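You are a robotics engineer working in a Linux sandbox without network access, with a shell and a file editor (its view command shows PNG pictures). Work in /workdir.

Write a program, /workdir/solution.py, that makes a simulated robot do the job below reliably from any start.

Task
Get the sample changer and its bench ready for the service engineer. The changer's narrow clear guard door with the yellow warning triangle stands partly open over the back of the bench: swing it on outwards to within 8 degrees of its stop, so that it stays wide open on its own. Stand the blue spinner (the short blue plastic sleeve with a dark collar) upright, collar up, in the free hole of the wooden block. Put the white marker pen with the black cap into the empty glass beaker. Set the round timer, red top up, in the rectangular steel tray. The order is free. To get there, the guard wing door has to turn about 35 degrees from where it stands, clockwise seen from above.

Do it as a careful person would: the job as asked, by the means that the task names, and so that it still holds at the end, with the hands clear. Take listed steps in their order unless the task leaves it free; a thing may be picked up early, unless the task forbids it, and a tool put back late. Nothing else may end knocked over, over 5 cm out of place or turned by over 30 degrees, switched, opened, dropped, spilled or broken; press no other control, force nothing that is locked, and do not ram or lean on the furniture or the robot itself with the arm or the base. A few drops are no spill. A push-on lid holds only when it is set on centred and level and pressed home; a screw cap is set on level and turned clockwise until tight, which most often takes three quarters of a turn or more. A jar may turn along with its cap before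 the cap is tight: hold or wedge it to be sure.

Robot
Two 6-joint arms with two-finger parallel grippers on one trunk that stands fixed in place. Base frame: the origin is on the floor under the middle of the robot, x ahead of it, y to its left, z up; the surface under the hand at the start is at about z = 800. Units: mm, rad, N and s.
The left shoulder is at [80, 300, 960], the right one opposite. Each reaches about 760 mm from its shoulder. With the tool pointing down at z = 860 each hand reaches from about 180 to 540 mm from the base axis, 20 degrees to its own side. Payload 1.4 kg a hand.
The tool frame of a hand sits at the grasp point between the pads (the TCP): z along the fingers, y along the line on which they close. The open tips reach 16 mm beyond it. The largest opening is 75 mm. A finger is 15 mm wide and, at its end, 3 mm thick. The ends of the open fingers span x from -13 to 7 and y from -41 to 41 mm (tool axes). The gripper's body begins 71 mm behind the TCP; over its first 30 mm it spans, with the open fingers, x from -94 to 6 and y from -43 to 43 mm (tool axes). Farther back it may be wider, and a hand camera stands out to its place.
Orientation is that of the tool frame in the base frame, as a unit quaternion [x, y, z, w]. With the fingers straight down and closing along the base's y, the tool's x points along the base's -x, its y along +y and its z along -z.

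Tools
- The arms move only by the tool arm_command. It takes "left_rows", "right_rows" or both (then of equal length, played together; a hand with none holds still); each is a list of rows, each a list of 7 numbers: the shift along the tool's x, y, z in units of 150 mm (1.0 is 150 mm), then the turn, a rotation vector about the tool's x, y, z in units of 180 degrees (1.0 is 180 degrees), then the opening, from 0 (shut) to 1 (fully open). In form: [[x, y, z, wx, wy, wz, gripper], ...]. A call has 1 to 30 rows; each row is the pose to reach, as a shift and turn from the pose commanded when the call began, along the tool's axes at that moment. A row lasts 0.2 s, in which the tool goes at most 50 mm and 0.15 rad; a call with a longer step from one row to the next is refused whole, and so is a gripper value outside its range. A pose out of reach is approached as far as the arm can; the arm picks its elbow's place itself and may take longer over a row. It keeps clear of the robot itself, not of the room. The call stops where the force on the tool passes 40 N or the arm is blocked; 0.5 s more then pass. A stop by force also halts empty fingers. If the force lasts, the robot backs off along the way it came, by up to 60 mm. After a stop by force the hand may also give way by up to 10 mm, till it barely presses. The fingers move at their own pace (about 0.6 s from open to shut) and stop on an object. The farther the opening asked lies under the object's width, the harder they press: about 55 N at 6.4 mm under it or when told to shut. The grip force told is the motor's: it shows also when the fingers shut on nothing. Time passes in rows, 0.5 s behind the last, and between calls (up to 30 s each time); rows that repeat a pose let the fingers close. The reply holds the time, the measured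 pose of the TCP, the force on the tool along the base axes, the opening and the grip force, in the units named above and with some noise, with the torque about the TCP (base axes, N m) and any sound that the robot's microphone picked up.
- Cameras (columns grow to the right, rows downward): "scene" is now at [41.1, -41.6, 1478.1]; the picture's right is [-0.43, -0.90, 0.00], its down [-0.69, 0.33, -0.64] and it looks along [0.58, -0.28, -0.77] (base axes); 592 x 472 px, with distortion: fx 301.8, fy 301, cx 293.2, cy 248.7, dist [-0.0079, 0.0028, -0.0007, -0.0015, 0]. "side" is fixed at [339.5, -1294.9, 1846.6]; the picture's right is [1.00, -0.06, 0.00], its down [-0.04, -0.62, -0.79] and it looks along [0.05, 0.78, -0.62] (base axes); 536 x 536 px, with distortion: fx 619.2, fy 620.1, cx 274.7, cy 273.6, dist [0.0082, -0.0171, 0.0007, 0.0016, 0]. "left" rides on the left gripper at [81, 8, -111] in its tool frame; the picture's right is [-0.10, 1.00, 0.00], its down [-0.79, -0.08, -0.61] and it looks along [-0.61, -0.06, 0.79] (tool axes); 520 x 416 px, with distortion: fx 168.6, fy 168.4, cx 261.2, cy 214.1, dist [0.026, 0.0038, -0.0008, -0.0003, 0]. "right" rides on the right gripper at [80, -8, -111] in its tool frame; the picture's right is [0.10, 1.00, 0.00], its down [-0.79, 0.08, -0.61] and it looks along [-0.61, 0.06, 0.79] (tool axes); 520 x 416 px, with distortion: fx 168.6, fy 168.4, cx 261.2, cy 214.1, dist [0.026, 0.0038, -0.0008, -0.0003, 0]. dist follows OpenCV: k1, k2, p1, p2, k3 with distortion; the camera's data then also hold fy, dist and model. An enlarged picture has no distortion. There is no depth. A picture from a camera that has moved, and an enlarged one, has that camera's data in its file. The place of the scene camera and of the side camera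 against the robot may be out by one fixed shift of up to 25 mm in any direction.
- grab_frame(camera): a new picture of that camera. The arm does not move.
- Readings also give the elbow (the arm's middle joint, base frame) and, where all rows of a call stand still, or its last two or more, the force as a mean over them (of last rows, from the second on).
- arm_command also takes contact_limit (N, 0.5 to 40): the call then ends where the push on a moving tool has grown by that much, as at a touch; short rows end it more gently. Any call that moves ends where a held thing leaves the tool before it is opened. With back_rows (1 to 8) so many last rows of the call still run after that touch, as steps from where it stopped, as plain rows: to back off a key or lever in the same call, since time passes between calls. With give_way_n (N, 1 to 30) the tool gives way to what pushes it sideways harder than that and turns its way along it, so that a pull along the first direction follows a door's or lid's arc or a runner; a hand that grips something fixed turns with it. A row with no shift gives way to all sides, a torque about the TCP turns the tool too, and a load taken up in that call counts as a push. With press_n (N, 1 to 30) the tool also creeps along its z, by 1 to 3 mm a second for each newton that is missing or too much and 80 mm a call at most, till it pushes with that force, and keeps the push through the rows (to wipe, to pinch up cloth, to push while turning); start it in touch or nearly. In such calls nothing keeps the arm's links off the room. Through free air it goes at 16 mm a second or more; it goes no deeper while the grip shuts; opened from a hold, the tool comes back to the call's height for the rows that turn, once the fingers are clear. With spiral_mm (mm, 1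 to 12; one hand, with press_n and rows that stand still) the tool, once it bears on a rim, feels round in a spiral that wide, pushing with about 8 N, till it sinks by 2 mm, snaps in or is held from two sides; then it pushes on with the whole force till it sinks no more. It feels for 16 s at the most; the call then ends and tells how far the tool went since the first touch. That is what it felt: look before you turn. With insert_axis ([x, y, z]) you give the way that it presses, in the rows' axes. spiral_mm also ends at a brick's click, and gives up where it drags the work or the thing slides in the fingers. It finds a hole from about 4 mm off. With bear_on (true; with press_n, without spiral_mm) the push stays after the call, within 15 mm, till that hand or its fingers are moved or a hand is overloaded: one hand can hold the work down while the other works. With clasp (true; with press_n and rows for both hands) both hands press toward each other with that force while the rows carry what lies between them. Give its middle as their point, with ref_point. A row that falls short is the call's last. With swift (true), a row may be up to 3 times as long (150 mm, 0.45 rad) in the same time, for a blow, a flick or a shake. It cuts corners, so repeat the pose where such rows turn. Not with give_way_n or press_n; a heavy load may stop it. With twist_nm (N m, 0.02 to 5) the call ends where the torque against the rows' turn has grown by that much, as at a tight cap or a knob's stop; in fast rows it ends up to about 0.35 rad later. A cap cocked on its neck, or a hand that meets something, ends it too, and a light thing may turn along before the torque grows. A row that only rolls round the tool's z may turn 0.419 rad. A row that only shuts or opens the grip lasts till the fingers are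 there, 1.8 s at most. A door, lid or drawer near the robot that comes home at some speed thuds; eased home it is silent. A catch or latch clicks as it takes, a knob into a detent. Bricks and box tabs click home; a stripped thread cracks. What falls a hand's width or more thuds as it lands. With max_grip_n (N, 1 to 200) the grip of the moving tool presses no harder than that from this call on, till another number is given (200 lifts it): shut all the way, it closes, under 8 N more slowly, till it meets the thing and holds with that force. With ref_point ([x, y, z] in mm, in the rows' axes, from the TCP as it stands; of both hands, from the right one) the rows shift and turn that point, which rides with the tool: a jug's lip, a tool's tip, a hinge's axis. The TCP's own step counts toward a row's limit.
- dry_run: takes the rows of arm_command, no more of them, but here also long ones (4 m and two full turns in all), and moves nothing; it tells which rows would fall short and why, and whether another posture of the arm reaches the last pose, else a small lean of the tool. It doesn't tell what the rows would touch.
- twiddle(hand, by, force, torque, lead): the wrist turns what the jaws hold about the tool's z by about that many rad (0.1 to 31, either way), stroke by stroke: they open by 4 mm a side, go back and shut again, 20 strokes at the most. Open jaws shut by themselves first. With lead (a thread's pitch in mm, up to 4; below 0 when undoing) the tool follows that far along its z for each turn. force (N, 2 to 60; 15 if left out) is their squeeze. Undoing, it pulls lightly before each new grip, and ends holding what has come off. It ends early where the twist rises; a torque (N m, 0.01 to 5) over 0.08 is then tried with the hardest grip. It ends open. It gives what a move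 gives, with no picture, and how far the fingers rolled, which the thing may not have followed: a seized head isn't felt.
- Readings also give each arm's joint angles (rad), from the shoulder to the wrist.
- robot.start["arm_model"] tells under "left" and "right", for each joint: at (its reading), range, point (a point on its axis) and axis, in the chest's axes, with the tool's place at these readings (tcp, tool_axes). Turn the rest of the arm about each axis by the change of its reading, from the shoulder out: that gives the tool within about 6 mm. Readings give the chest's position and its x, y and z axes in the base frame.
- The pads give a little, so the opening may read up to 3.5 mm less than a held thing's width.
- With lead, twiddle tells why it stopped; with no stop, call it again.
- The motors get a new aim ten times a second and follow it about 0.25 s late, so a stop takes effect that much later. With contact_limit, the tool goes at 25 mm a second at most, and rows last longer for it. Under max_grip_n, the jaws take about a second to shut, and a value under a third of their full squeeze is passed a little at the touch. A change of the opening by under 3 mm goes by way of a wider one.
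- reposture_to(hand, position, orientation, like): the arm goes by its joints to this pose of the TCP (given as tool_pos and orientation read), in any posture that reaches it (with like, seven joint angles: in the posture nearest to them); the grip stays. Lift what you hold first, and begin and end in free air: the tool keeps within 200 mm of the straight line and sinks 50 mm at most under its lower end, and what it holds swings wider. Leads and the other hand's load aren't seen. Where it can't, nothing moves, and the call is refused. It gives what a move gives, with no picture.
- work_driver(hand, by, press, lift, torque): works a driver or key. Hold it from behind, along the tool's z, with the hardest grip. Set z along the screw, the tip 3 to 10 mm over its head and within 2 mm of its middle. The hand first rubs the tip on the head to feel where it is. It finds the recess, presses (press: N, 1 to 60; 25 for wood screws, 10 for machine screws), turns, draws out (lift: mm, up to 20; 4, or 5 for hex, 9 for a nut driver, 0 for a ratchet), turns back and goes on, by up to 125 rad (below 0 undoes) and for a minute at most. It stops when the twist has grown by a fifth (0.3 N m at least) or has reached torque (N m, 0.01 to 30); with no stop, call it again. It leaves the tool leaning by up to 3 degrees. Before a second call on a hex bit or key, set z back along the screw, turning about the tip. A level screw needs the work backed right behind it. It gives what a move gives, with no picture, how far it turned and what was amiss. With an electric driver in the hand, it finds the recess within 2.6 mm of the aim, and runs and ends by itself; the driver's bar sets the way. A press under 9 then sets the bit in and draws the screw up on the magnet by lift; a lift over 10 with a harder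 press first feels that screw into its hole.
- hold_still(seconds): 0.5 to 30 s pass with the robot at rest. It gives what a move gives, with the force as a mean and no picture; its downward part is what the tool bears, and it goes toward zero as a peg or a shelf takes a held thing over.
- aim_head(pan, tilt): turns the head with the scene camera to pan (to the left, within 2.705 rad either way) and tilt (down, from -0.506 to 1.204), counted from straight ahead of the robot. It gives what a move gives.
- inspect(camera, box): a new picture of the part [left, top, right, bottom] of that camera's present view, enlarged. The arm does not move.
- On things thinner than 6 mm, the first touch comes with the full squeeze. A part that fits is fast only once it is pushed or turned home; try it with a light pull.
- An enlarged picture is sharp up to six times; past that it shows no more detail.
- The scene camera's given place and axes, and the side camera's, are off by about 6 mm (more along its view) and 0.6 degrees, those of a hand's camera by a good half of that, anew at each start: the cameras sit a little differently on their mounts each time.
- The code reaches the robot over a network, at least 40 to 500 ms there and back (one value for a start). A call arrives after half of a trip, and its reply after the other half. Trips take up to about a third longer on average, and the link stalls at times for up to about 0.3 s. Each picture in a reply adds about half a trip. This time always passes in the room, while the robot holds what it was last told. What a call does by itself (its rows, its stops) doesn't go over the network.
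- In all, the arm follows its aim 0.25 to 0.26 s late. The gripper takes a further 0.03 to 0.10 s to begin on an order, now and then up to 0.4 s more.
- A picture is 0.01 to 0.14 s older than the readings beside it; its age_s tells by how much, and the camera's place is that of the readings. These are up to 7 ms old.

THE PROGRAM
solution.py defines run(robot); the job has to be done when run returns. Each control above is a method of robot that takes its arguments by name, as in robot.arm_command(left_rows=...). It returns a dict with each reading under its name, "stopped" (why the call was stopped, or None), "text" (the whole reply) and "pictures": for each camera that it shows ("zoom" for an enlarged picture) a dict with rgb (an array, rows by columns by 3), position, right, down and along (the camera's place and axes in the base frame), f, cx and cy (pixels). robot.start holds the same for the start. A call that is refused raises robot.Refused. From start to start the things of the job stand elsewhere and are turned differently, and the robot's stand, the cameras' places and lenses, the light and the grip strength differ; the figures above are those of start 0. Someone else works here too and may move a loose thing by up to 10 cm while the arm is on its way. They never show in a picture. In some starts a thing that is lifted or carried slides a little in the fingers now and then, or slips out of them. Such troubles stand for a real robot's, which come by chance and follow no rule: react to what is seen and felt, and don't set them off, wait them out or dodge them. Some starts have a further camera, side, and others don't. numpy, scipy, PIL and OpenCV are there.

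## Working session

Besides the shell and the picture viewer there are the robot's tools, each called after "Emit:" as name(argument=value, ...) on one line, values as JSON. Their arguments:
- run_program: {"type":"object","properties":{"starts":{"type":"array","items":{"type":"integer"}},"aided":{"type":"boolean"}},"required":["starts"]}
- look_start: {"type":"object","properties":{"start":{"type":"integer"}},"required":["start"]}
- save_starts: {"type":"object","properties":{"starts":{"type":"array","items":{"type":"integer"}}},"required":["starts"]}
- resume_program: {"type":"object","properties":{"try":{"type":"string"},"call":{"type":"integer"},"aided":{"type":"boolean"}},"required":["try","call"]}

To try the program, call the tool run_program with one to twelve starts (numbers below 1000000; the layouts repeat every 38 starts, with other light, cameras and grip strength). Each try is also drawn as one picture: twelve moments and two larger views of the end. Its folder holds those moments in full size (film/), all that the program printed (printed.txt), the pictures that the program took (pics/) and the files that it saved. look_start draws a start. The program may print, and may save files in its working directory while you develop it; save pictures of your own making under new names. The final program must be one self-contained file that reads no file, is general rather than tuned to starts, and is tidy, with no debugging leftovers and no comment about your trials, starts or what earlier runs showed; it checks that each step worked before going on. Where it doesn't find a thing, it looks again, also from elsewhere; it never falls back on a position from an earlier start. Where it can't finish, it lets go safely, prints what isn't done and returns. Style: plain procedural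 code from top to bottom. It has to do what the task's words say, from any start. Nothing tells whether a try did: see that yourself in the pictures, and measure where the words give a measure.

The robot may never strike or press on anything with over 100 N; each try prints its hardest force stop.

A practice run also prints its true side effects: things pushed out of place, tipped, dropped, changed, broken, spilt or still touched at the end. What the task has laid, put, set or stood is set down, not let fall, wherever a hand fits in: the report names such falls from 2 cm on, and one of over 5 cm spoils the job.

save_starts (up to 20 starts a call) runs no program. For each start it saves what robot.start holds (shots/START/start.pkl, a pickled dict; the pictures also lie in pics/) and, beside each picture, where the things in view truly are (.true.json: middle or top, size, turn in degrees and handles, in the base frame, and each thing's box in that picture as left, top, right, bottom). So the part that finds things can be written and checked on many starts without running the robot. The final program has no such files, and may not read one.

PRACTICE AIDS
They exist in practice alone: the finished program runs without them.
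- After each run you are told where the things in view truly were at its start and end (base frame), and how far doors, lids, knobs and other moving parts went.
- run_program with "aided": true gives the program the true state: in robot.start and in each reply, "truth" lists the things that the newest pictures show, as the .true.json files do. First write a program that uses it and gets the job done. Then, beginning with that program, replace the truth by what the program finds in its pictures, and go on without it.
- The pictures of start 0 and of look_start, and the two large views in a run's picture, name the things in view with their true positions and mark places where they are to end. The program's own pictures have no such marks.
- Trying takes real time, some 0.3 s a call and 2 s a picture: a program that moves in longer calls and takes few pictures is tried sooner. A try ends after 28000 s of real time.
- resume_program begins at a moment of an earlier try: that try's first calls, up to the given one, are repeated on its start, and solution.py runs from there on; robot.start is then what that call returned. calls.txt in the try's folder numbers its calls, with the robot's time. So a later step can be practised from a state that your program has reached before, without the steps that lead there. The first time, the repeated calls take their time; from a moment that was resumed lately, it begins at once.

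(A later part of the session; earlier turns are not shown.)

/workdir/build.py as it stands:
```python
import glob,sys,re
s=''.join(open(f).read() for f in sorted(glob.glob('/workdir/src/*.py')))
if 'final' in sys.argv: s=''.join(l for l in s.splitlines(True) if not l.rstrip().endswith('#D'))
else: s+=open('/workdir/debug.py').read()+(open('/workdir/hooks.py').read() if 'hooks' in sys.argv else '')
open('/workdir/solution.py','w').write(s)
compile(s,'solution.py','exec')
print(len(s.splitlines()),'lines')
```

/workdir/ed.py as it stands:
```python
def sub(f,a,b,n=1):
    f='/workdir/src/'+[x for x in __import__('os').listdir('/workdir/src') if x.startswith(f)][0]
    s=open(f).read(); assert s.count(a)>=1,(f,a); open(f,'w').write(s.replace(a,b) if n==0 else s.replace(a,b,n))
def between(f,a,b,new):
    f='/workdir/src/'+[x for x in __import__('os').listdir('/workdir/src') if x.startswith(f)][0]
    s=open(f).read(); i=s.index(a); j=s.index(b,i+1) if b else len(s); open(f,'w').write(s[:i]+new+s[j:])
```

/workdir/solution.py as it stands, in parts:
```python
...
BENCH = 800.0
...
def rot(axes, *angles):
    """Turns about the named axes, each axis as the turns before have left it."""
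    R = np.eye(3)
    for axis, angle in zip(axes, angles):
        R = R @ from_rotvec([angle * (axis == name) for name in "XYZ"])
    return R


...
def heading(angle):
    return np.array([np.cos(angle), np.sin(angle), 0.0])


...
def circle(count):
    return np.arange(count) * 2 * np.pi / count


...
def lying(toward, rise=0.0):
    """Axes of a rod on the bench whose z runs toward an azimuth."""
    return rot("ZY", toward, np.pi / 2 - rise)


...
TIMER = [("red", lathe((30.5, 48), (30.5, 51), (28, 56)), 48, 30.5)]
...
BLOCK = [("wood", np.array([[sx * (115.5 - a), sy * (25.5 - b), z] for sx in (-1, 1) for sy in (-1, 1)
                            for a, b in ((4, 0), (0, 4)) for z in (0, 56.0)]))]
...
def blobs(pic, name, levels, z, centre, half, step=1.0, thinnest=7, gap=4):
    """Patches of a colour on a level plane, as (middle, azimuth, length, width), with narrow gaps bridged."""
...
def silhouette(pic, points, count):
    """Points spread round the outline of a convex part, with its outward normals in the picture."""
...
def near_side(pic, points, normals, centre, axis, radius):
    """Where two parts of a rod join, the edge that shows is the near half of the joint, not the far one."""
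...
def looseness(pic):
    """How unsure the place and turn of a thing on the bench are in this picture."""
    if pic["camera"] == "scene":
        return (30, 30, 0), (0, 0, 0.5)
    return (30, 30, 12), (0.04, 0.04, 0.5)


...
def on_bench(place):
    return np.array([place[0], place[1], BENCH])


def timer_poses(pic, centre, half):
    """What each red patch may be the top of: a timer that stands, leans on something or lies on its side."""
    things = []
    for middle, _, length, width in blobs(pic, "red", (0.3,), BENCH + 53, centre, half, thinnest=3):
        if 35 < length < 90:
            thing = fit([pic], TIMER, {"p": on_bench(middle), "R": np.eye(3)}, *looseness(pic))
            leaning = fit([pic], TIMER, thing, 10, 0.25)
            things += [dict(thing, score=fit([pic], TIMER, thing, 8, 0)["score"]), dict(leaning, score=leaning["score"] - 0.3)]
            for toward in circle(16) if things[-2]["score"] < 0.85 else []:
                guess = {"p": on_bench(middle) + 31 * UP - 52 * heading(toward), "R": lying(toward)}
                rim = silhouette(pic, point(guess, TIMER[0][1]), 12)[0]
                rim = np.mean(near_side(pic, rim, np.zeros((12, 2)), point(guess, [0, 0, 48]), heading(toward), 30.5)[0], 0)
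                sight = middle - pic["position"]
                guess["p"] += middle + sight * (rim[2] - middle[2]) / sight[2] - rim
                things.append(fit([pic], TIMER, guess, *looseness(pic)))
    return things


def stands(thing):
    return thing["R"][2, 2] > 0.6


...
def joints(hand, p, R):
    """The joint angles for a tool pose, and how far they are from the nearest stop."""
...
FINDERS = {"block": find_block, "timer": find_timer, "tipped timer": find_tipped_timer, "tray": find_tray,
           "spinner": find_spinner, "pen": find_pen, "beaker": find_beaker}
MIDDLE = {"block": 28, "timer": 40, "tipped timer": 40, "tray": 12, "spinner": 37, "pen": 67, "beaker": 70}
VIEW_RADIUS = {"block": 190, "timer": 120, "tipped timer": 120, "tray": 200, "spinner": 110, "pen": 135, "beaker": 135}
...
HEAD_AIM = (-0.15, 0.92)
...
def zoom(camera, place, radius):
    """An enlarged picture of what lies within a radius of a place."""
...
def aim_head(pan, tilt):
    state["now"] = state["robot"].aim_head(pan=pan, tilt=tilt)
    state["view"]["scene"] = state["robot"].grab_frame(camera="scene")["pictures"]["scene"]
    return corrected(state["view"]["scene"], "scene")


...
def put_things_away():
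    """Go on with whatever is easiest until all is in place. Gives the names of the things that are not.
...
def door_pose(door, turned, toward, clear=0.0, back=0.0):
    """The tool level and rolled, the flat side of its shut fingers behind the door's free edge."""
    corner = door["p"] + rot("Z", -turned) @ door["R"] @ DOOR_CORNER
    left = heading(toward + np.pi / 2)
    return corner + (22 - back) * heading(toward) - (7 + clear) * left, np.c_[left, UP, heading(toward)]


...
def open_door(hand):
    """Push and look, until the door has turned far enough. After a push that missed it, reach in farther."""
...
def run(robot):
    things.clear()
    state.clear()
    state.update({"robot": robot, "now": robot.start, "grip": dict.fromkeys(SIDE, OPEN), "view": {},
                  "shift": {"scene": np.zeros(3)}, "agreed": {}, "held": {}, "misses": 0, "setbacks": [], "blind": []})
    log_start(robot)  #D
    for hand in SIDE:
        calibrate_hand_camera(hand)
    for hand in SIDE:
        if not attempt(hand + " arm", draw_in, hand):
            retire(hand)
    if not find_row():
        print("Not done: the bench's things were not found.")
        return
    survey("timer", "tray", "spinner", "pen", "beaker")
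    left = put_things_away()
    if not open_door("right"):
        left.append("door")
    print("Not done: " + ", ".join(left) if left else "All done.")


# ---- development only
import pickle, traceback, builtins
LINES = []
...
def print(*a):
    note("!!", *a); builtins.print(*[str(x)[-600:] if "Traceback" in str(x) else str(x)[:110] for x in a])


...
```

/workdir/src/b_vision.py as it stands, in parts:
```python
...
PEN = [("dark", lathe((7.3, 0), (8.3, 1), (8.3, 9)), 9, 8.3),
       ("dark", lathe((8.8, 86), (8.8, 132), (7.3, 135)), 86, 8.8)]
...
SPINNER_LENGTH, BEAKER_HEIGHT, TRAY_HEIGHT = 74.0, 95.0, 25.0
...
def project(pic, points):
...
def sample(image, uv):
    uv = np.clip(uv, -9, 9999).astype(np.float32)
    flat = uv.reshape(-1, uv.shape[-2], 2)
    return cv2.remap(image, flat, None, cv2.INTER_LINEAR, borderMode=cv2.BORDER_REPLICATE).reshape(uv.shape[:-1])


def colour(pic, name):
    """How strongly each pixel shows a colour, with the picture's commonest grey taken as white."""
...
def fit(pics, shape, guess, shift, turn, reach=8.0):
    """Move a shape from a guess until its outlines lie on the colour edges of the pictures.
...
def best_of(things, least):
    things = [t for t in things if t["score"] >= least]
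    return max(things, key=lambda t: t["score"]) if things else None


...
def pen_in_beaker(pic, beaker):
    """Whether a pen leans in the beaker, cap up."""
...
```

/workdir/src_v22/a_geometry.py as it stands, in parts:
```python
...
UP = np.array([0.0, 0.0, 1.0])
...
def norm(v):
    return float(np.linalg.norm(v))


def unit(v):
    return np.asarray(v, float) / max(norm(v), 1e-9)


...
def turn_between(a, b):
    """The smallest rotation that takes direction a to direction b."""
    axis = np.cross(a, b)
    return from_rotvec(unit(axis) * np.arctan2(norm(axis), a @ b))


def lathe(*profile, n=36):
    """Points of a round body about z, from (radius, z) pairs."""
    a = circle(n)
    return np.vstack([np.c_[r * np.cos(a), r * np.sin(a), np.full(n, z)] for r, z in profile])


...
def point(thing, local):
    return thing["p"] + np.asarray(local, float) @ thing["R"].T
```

```bash
cd /workdir && cat > e15.py <<'EOF'
from ed import *
between('b','def pen_in_beaker',None,'''def pen_in_beaker(pic, beaker):
    """Whether a pen stands on the beaker's bottom and leans on its rim, cap up."""
    def darkness(pen, points):
        return sample(colour(pic, "dark"), project(pic, point(pen, points))).mean()

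    cap, barrel = lathe((4, 92), (4, 110), (4, 128), n=6), lathe((3, 60), (3, 72), n=4)
    guesses = [{"p": beaker["p"] + foot, "R": turn_between(UP, unit(rim - foot))}
               for rim in lathe((24, BEAKER_HEIGHT), n=30) for foot in [*lathe((22, 7), n=10), *lathe((10, 7), n=5)]]
    guesses.sort(key=lambda pen: darkness(pen, barrel) - darkness(pen, cap) - 0.5 * darkness(pen, PEN[0][1]))
    pens = [fit([pic], PEN, guess, (8, 8, 4), 0.1) for guess in guesses[:36:3]]
    return best_of([pen for pen in pens if darkness(pen, cap) > 0.5
                    and norm((pen["p"] - beaker["p"])[:2]) < 33], 0.4) is not None


''')
EOF
python3 e15.py; python3 t49.py | head -1; tail -c 200 src/b_vision.py | cat -A | tail -4; head -c 100 src/c_arms.py; ./L 23 17 | sed -n '/159 171/,/321 365/p' | grep -v seen
```

```text
43 107 old miss 0 old false 0
    return best_of([pen for pen in pens if darkness(pen, cap) > 0.5$
                    and norm((pen["p"] - beaker["p"])[:2]) < 33], 0.4) is not None$
$
$
# ---------------------------------------------------------------- the arms

WRIST = np.array([-44.0[159 171] plan (-0.83 pen left (0.00 0.00 0.00 0) {p [420.3 169.1 809. ] x [  0.   -0.  -57.3] z [-36.7 -44.   -0. ] s 0.68})
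[164 183] far pen {p [272.8 141.  814. ] x [  0.3   0.1 -57.3] z [ -1.2 -57.3  -0.2] s 0.93} shift [2.4 4.2 0. ]
[167 185] near pen {p [274.  140.  810.1] x [  0.2  -0.8 -57.3] z [ -1.  -57.3   0.8] s 0.64} [ 1.7 -1.  -1.9]
[169 186] near pen {p [274.3 139.2 806.8] x [  0.1  -1.5 -57.3] z [ -0.9 -57.3   1.5] s 0.67} [ 0.5 -0.8 -1.8]
[170 188] grasp pen [273.   22.  819.9] truth (270.00 70.00 809.00)
[174 191] in hand pen [-0.7  0.   9.9] -88.63 -> [-1.2  1.   9. ] [-88.4   0.6] (0.63 0.63)
        ['stopped in row 5 (left hand): the held thing left the tool; the commanded pose is now the measured one']
!! pen: it slipped from the fingers
        ['left hand out of reach, approached as far as the arm can: row 3 (row 3: joint 4 at its end (1 is at the shoulder); short by 6.0 mm and 0.0 rad)']
        ['left hand out of reach, approached as far as the arm can: row 1 (row 1: joint 4 at its end (1 is at the shoulder); short by 7.0 mm and 0.0 rad)']
        ['left hand out of reach, approached as far as the arm can: row 1 (row 1: joint 4 at its end (1 is at the shoulder); short by 7.0 mm and 0.0 rad)']
        ['left hand out of reach, approached as far as the arm can: row 1 (row 1: joint 4 at its end (1 is at the shoulder); short by 7.0 mm and 0.0 rad)']
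        ['left hand out of reach, approached as far as the arm can: row 1 (row 1: joint 4 at its end (1 is at the shoulder); short by 7.0 mm and 0.0 rad)']
        ['left hand out of reach, approached as far as the arm can: row 1 (row 1: joint 4 at its end (1 is at the shoulder); short by 7.0 mm and 0.0 rad)']
[196 210] plan (-0.82 pen right (3.14 0.00 0.00 0) {p [232.4  83.9 809. ] x [  0.   -0.  -57.3] z [ 37.2 -43.6   0. ] s 0.63})
[201 223] far pen {p [273.4 118.6 819.5] x [ -0.1  -3.1 -57.2] z [ -3.5 -57.1   3.1] s 0.75} shift [-3.7  1.4  0. ]
[204 225] near pen {p [272.7 114.  821.9] x [ -0.   -2.3 -57.3] z [ -3.7 -57.1   2.3] s 0.81} [-1.2 -4.6  0.6]
[206 226] near pen {p [271.8 113.6 821.1] x [  0.1  -1.7 -57.3] z [ -3.7 -57.2   1.7] s 0.80} [-0.6 -5.7  8.6]
[207 227] grasp pen [263.8   1.4 825.2] truth (274.00 41.00 809.00)
[211 231] in hand pen [ 0.9 -0.   9.2] 88.23 -> [-0.3 -1.5 16.7] [87.7 -0.4] (0.52 0.52)
[228 255] plan (-0.34 pen right (0.00 0.52 0.00 0) None)
[233 266] far pen {p [232.3  97.  819.9] x [ -1.2   1.9 -57.3] z [ 37.2 -43.5  -2.2] s 0.88} shift [ 6.6 -1.1  0. ]
[236 269] near pen {p [235.1  94.5 820.6] x [ -1.4   2.1 -57.2] z [ 37.  -43.7  -2.5] s 0.91} [ 2.3 -2.9  0. ]
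[238 270] near pen {p [235.3  94.2 820.5] x [ -1.4   2.  -57.2] z [ 37.  -43.7  -2.4] s 0.92} [ 0.2 -0.3  0.1]
[239 272] grasp pen [309.8   4.4 825.3] truth (276.00 33.00 809.00)
[243 275] in hand pen [-5.9 -0.   7.9] -62.54 -> [-6.3  1.6  9.5] [-63.2   1.2] (0.84 0.84)
[243 275] placing 1.17 67.50 70 49.32
        ['stopped in row 12 (right hand): the held thing left the tool; the commanded pose is now the measured one']
!! pen: it slipped from the fingers
[262 291] plan (-0.81 pen right (0.00 0.00 0.00 0) {p [225. 113. 809.] x [  0.   -0.  -57.3] z [ 40.1 -41.    0. ] s 0.78})
[267 304] far pen {p [237.2  92.1 813.6] x [  0.5  -0.2 -57.3] z [ 49.7 -28.6   0.6] s 0.70} shift [1.  4.6 0. ]
[270 307] near pen {p [235.9  92.2 817.7] x [ -0.3   0.  -57.3] z [ 49.3 -29.3  -0.2] s 0.42} [-2.1 -1.3  2.4]
[274 309] near pen {p [235.5  91.4 820.4] x [ -1.1   0.4 -57.3] z [ 49.3 -29.2  -1.1] s 0.48} [-0.8 -0.3  2.1]
[276 312] grasp pen [337.4  30.9 824. ] truth (296.00 40.00 809.00)
[280 315] in hand pen [-0.7  0.   8. ] -88.77 -> [-1.5  0.5 10.2] [-88.2   0.3] (0.85 0.85)
[301 337] plan (-0.55 pen right (0.00 0.52 0.00 0) None)
[306 349] far pen {p [229.  120.2 818.4] x [  1.2  -0.9 -57.3] z [ 39.9 -41.1   1.4] s 0.79} shift [-1.9 -4.3  0. ]
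[309 352] near pen {p [230.8 118.1 817.6] x [  2.1  -1.7 -57.2] z [ 39.7 -41.2   2.7] s 0.84} [ 1.4 -2.3  1.8]
[312 354] near pen {p [231.4 117.6 817.1] x [  2.8  -2.1 -57.2] z [ 39.7 -41.2   3.4] s 0.82} [-0.2 -0.2  8.1]
[313 355] grasp pen [313.6  32.6 827.5] truth (277.00 58.00 809.00)
[317 359] in hand pen [-6.   0.   9.8] -56.68 -> [-1.3 -0.3  3.4] [-57.5  -0. ] (0.74 0.74)
[317 359] placing 1.12 60.00 70 49.32
[321 365] in hand pen [-1.3 -0.3  3.4] -57.51 -> [-2.5 -0.3 -0.5] [-58.5  -0.1] (0.82 0.82)
```

```bash
cd /workdir && python3 build.py final && awk 'length>120{print FILENAME":"FNR": "length}' solution.py; python3 -m pyflakes solution.py 2>&1 | head; python3 - <<'EOF'
import ast,re,collections
s=open('/workdir/solution.py').read();t=ast.parse(s)
names=collections.Counter(n.id for n in ast.walk(t) if isinstance(n,ast.Name) and isinstance(n.ctx,ast.Load))
for n in t.body:
    if isinstance(n,ast.FunctionDef) and not names[n.name]: print('unused fn',n.name)
    if isinstance(n,ast.Assign):
        for x in ast.walk(n.targets[0]):
            if isinstance(x,ast.Name) and not names[x.id]: print('unused',x.id)
for f in ast.walk(t):
    if isinstance(f,ast.FunctionDef):
        L={n.id for n in ast.walk(f) if isinstance(n,ast.Name) and isinstance(n.ctx,ast.Load)}
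        S={n.id for n in ast.walk(f) if isinstance(n,ast.Name) and isinstance(n.ctx,ast.Store)}|{a.arg for a in f.args.args}
        if S-L-{'_'}: print(f.name,S-L-{'_'})
EOF
grep -n "log\|truth\|open(" solution.py
```

```text
1439 lines
solution.py:327: 127
solution.py:331: 124
solution.py:733: 122
solution.py:893: 123
solution.py:932: 131
solution.py:1374: 126
python3.13: No module named pyflakes
timer_poses {'width'}
find_block {'shift'}
151:        tint = np.log(some[:, [0, 2]] / some[:, [1]])
161:                    line=1 - light / cv2.morphologyEx(light, cv2.MORPH_CLOSE, np.ones((9, 9), np.uint8)))
186:        mask = cv2.morphologyEx((view > level).astype(np.uint8), cv2.MORPH_CLOSE, np.ones((gap, gap), np.uint8))
187:        mask = cv2.morphologyEx(mask, cv2.MORPH_OPEN, cv2.getStructuringElement(cv2.MORPH_ELLIPSE, (thinnest,) * 2))
```

```bash
cd /workdir && for n in 327 331 733 893 932 1374; do sed -n "${n}p" solution.py; done; sed -n '/^def find_block(/,/^def find_block_by/p' src/b_vision.py | head -9
```

```text
            things += [dict(thing, score=fit([pic], TIMER, thing, 8, 0)["score"]), dict(leaning, score=leaning["score"] - 0.3)]
                rim = np.mean(near_side(pic, rim, np.zeros((12, 2)), point(guess, [0, 0, 48]), heading(toward), 30.5)[0], 0)
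    return max(((p + 90 * UP, R @ rot("Y", -back)) for back in (0.0, 0.3)), key=lambda at: min(joints(hand, *at)[1], 0.2))
    half = size * np.clip(radius * view["f"] / max((place - view["position"]) @ view["along"], 30) / size[0], 1 / 12, 0.49)
    thing = FINDERS[name](zoom("scene", place, VIEW_RADIUS[name] + half - 70), place, half + MIDDLE[name] + 60 * (name == "block"))
        return min(joints(hand, *door_pose(door, turned, toward, clear))[1] for turned, clear in ((0, 35), (0, 0), (rest, 0)))
def find_block(pic, centre, half):
    things = []
    for middle, angle, length, width in blobs(pic, "wood", (0.1, 0.14), BENCH + 28, centre, half, 2.0, gap=19):
        if 170 < length < 330 and 40 < width < 130:
            shift, turn = looseness(pic)
            thing = fit([pic], BLOCK, {"p": on_bench(middle), "R": rot("Z", angle)}, (30, 30, 20), turn, reach=16)
            ends = [dict(thing, R=thing["R"] @ rot("Z", a)) for a in (0, np.pi)]
            things.append(max(ends, key=lambda t: colour_at(pic, "wood", t, HOLE_AT + lathe((16, 0), n=16))
                              - colour_at(pic, "blue", t, HOLE_AT + lathe((5, 24), n=8))))
```

```bash
cd /workdir && cat > e16.py <<'EOF'
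from ed import *
between('b','def timer_poses','def stands','''def timer_on_its_side(pic, middle, toward):
    """A lying timer, placed so that the rim of its top shows round a place in the picture."""
    guess = {"p": on_bench(middle) + 31 * UP - 52 * heading(toward), "R": lying(toward)}
    rim, normals = silhouette(pic, point(guess, TIMER[0][1]), 12)
    rim = near_side(pic, rim, normals, point(guess, [0, 0, 48]), heading(toward), 30.5)[0].mean(0)
    sight = middle - pic["position"]
    return dict(guess, p=guess["p"] + middle + sight * (rim[2] - middle[2]) / sight[2] - rim)


def timer_poses(pic, centre, half):
    """What each red patch may be the top of: a timer that stands, leans on something or lies on its side."""
    things = []
    for middle, _, length, _ in blobs(pic, "red", (0.3,), BENCH + 53, centre, half, thinnest=3):
        if 35 < length < 90:
            upright = fit([pic], TIMER, {"p": on_bench(middle), "R": np.eye(3)}, *looseness(pic))
            upright["score"] = fit([pic], TIMER, upright, 8, 0)["score"]
            leaning = fit([pic], TIMER, upright, 10, 0.25)
            things += [upright, dict(leaning, score=leaning["score"] - 0.3)]
            if upright["score"] < 0.85:
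                things += [fit([pic], TIMER, timer_on_its_side(pic, middle, toward), *looseness(pic))
                           for toward in circle(16)]
    return things


''')
sub('b','''            shift, turn = looseness(pic)
            thing = fit([pic], BLOCK, {"p": on_bench(middle), "R": rot("Z", angle)}, (30, 30, 20), turn, reach=16)
''','''            guess = {"p": on_bench(middle), "R": rot("Z", angle)}
            thing = fit([pic], BLOCK, guess, (30, 30, 20), looseness(pic)[1], reach=16)
''')
sub('d','''    return max(((p + 90 * UP, R @ rot("Y", -back)) for back in (0.0, 0.3)), key=lambda at: min(joints(hand, *at)[1], 0.2))
''','''    poses = [(p + 90 * UP, R @ rot("Y", -back)) for back in (0.0, 0.3)]
    return max(poses, key=lambda at: min(joints(hand, *at)[1], 0.2))
''')
sub('e','''    half = size * np.clip(radius * view["f"] / max((place - view["position"]) @ view["along"], 30) / size[0], 1 / 12, 0.49)
''','''    depth = max((place - view["position"]) @ view["along"], 30)
    half = size * np.clip(radius * view["f"] / depth / size[0], 1 / 12, 0.49)
''')
sub('e','''    thing = FINDERS[name](zoom("scene", place, VIEW_RADIUS[name] + half - 70), place, half + MIDDLE[name] + 60 * (name == "block"))
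''','''    pic = zoom("scene", place, VIEW_RADIUS[name] + half - 70)
    thing = FINDERS[name](pic, place, half + MIDDLE[name] + 60 * (name == "block"))
''')
sub('e','''        return min(joints(hand, *door_pose(door, turned, toward, clear))[1] for turned, clear in ((0, 35), (0, 0), (rest, 0)))
''','''        return min(joints(hand, *door_pose(door, turned, toward, clear))[1]
                   for turned, clear in ((0, 35), (0, 0), (rest, 0)))
''')
sub('e','''    left = put_things_away()
    if not open_door("right"):
        left.append("door")
''','''    left = put_things_away()
    door_open = open_door("right")
    if not left:
        aim_head(*HEAD_AIM)
        left = put_things_away()
    if not door_open:
        left.append("door")
''')
EOF
python3 e16.py; python3 build.py final && awk 'length>120{print FILENAME":"FNR": "length}' solution.py; python3 build.py
```

```text
1453 lines
1569 lines
```

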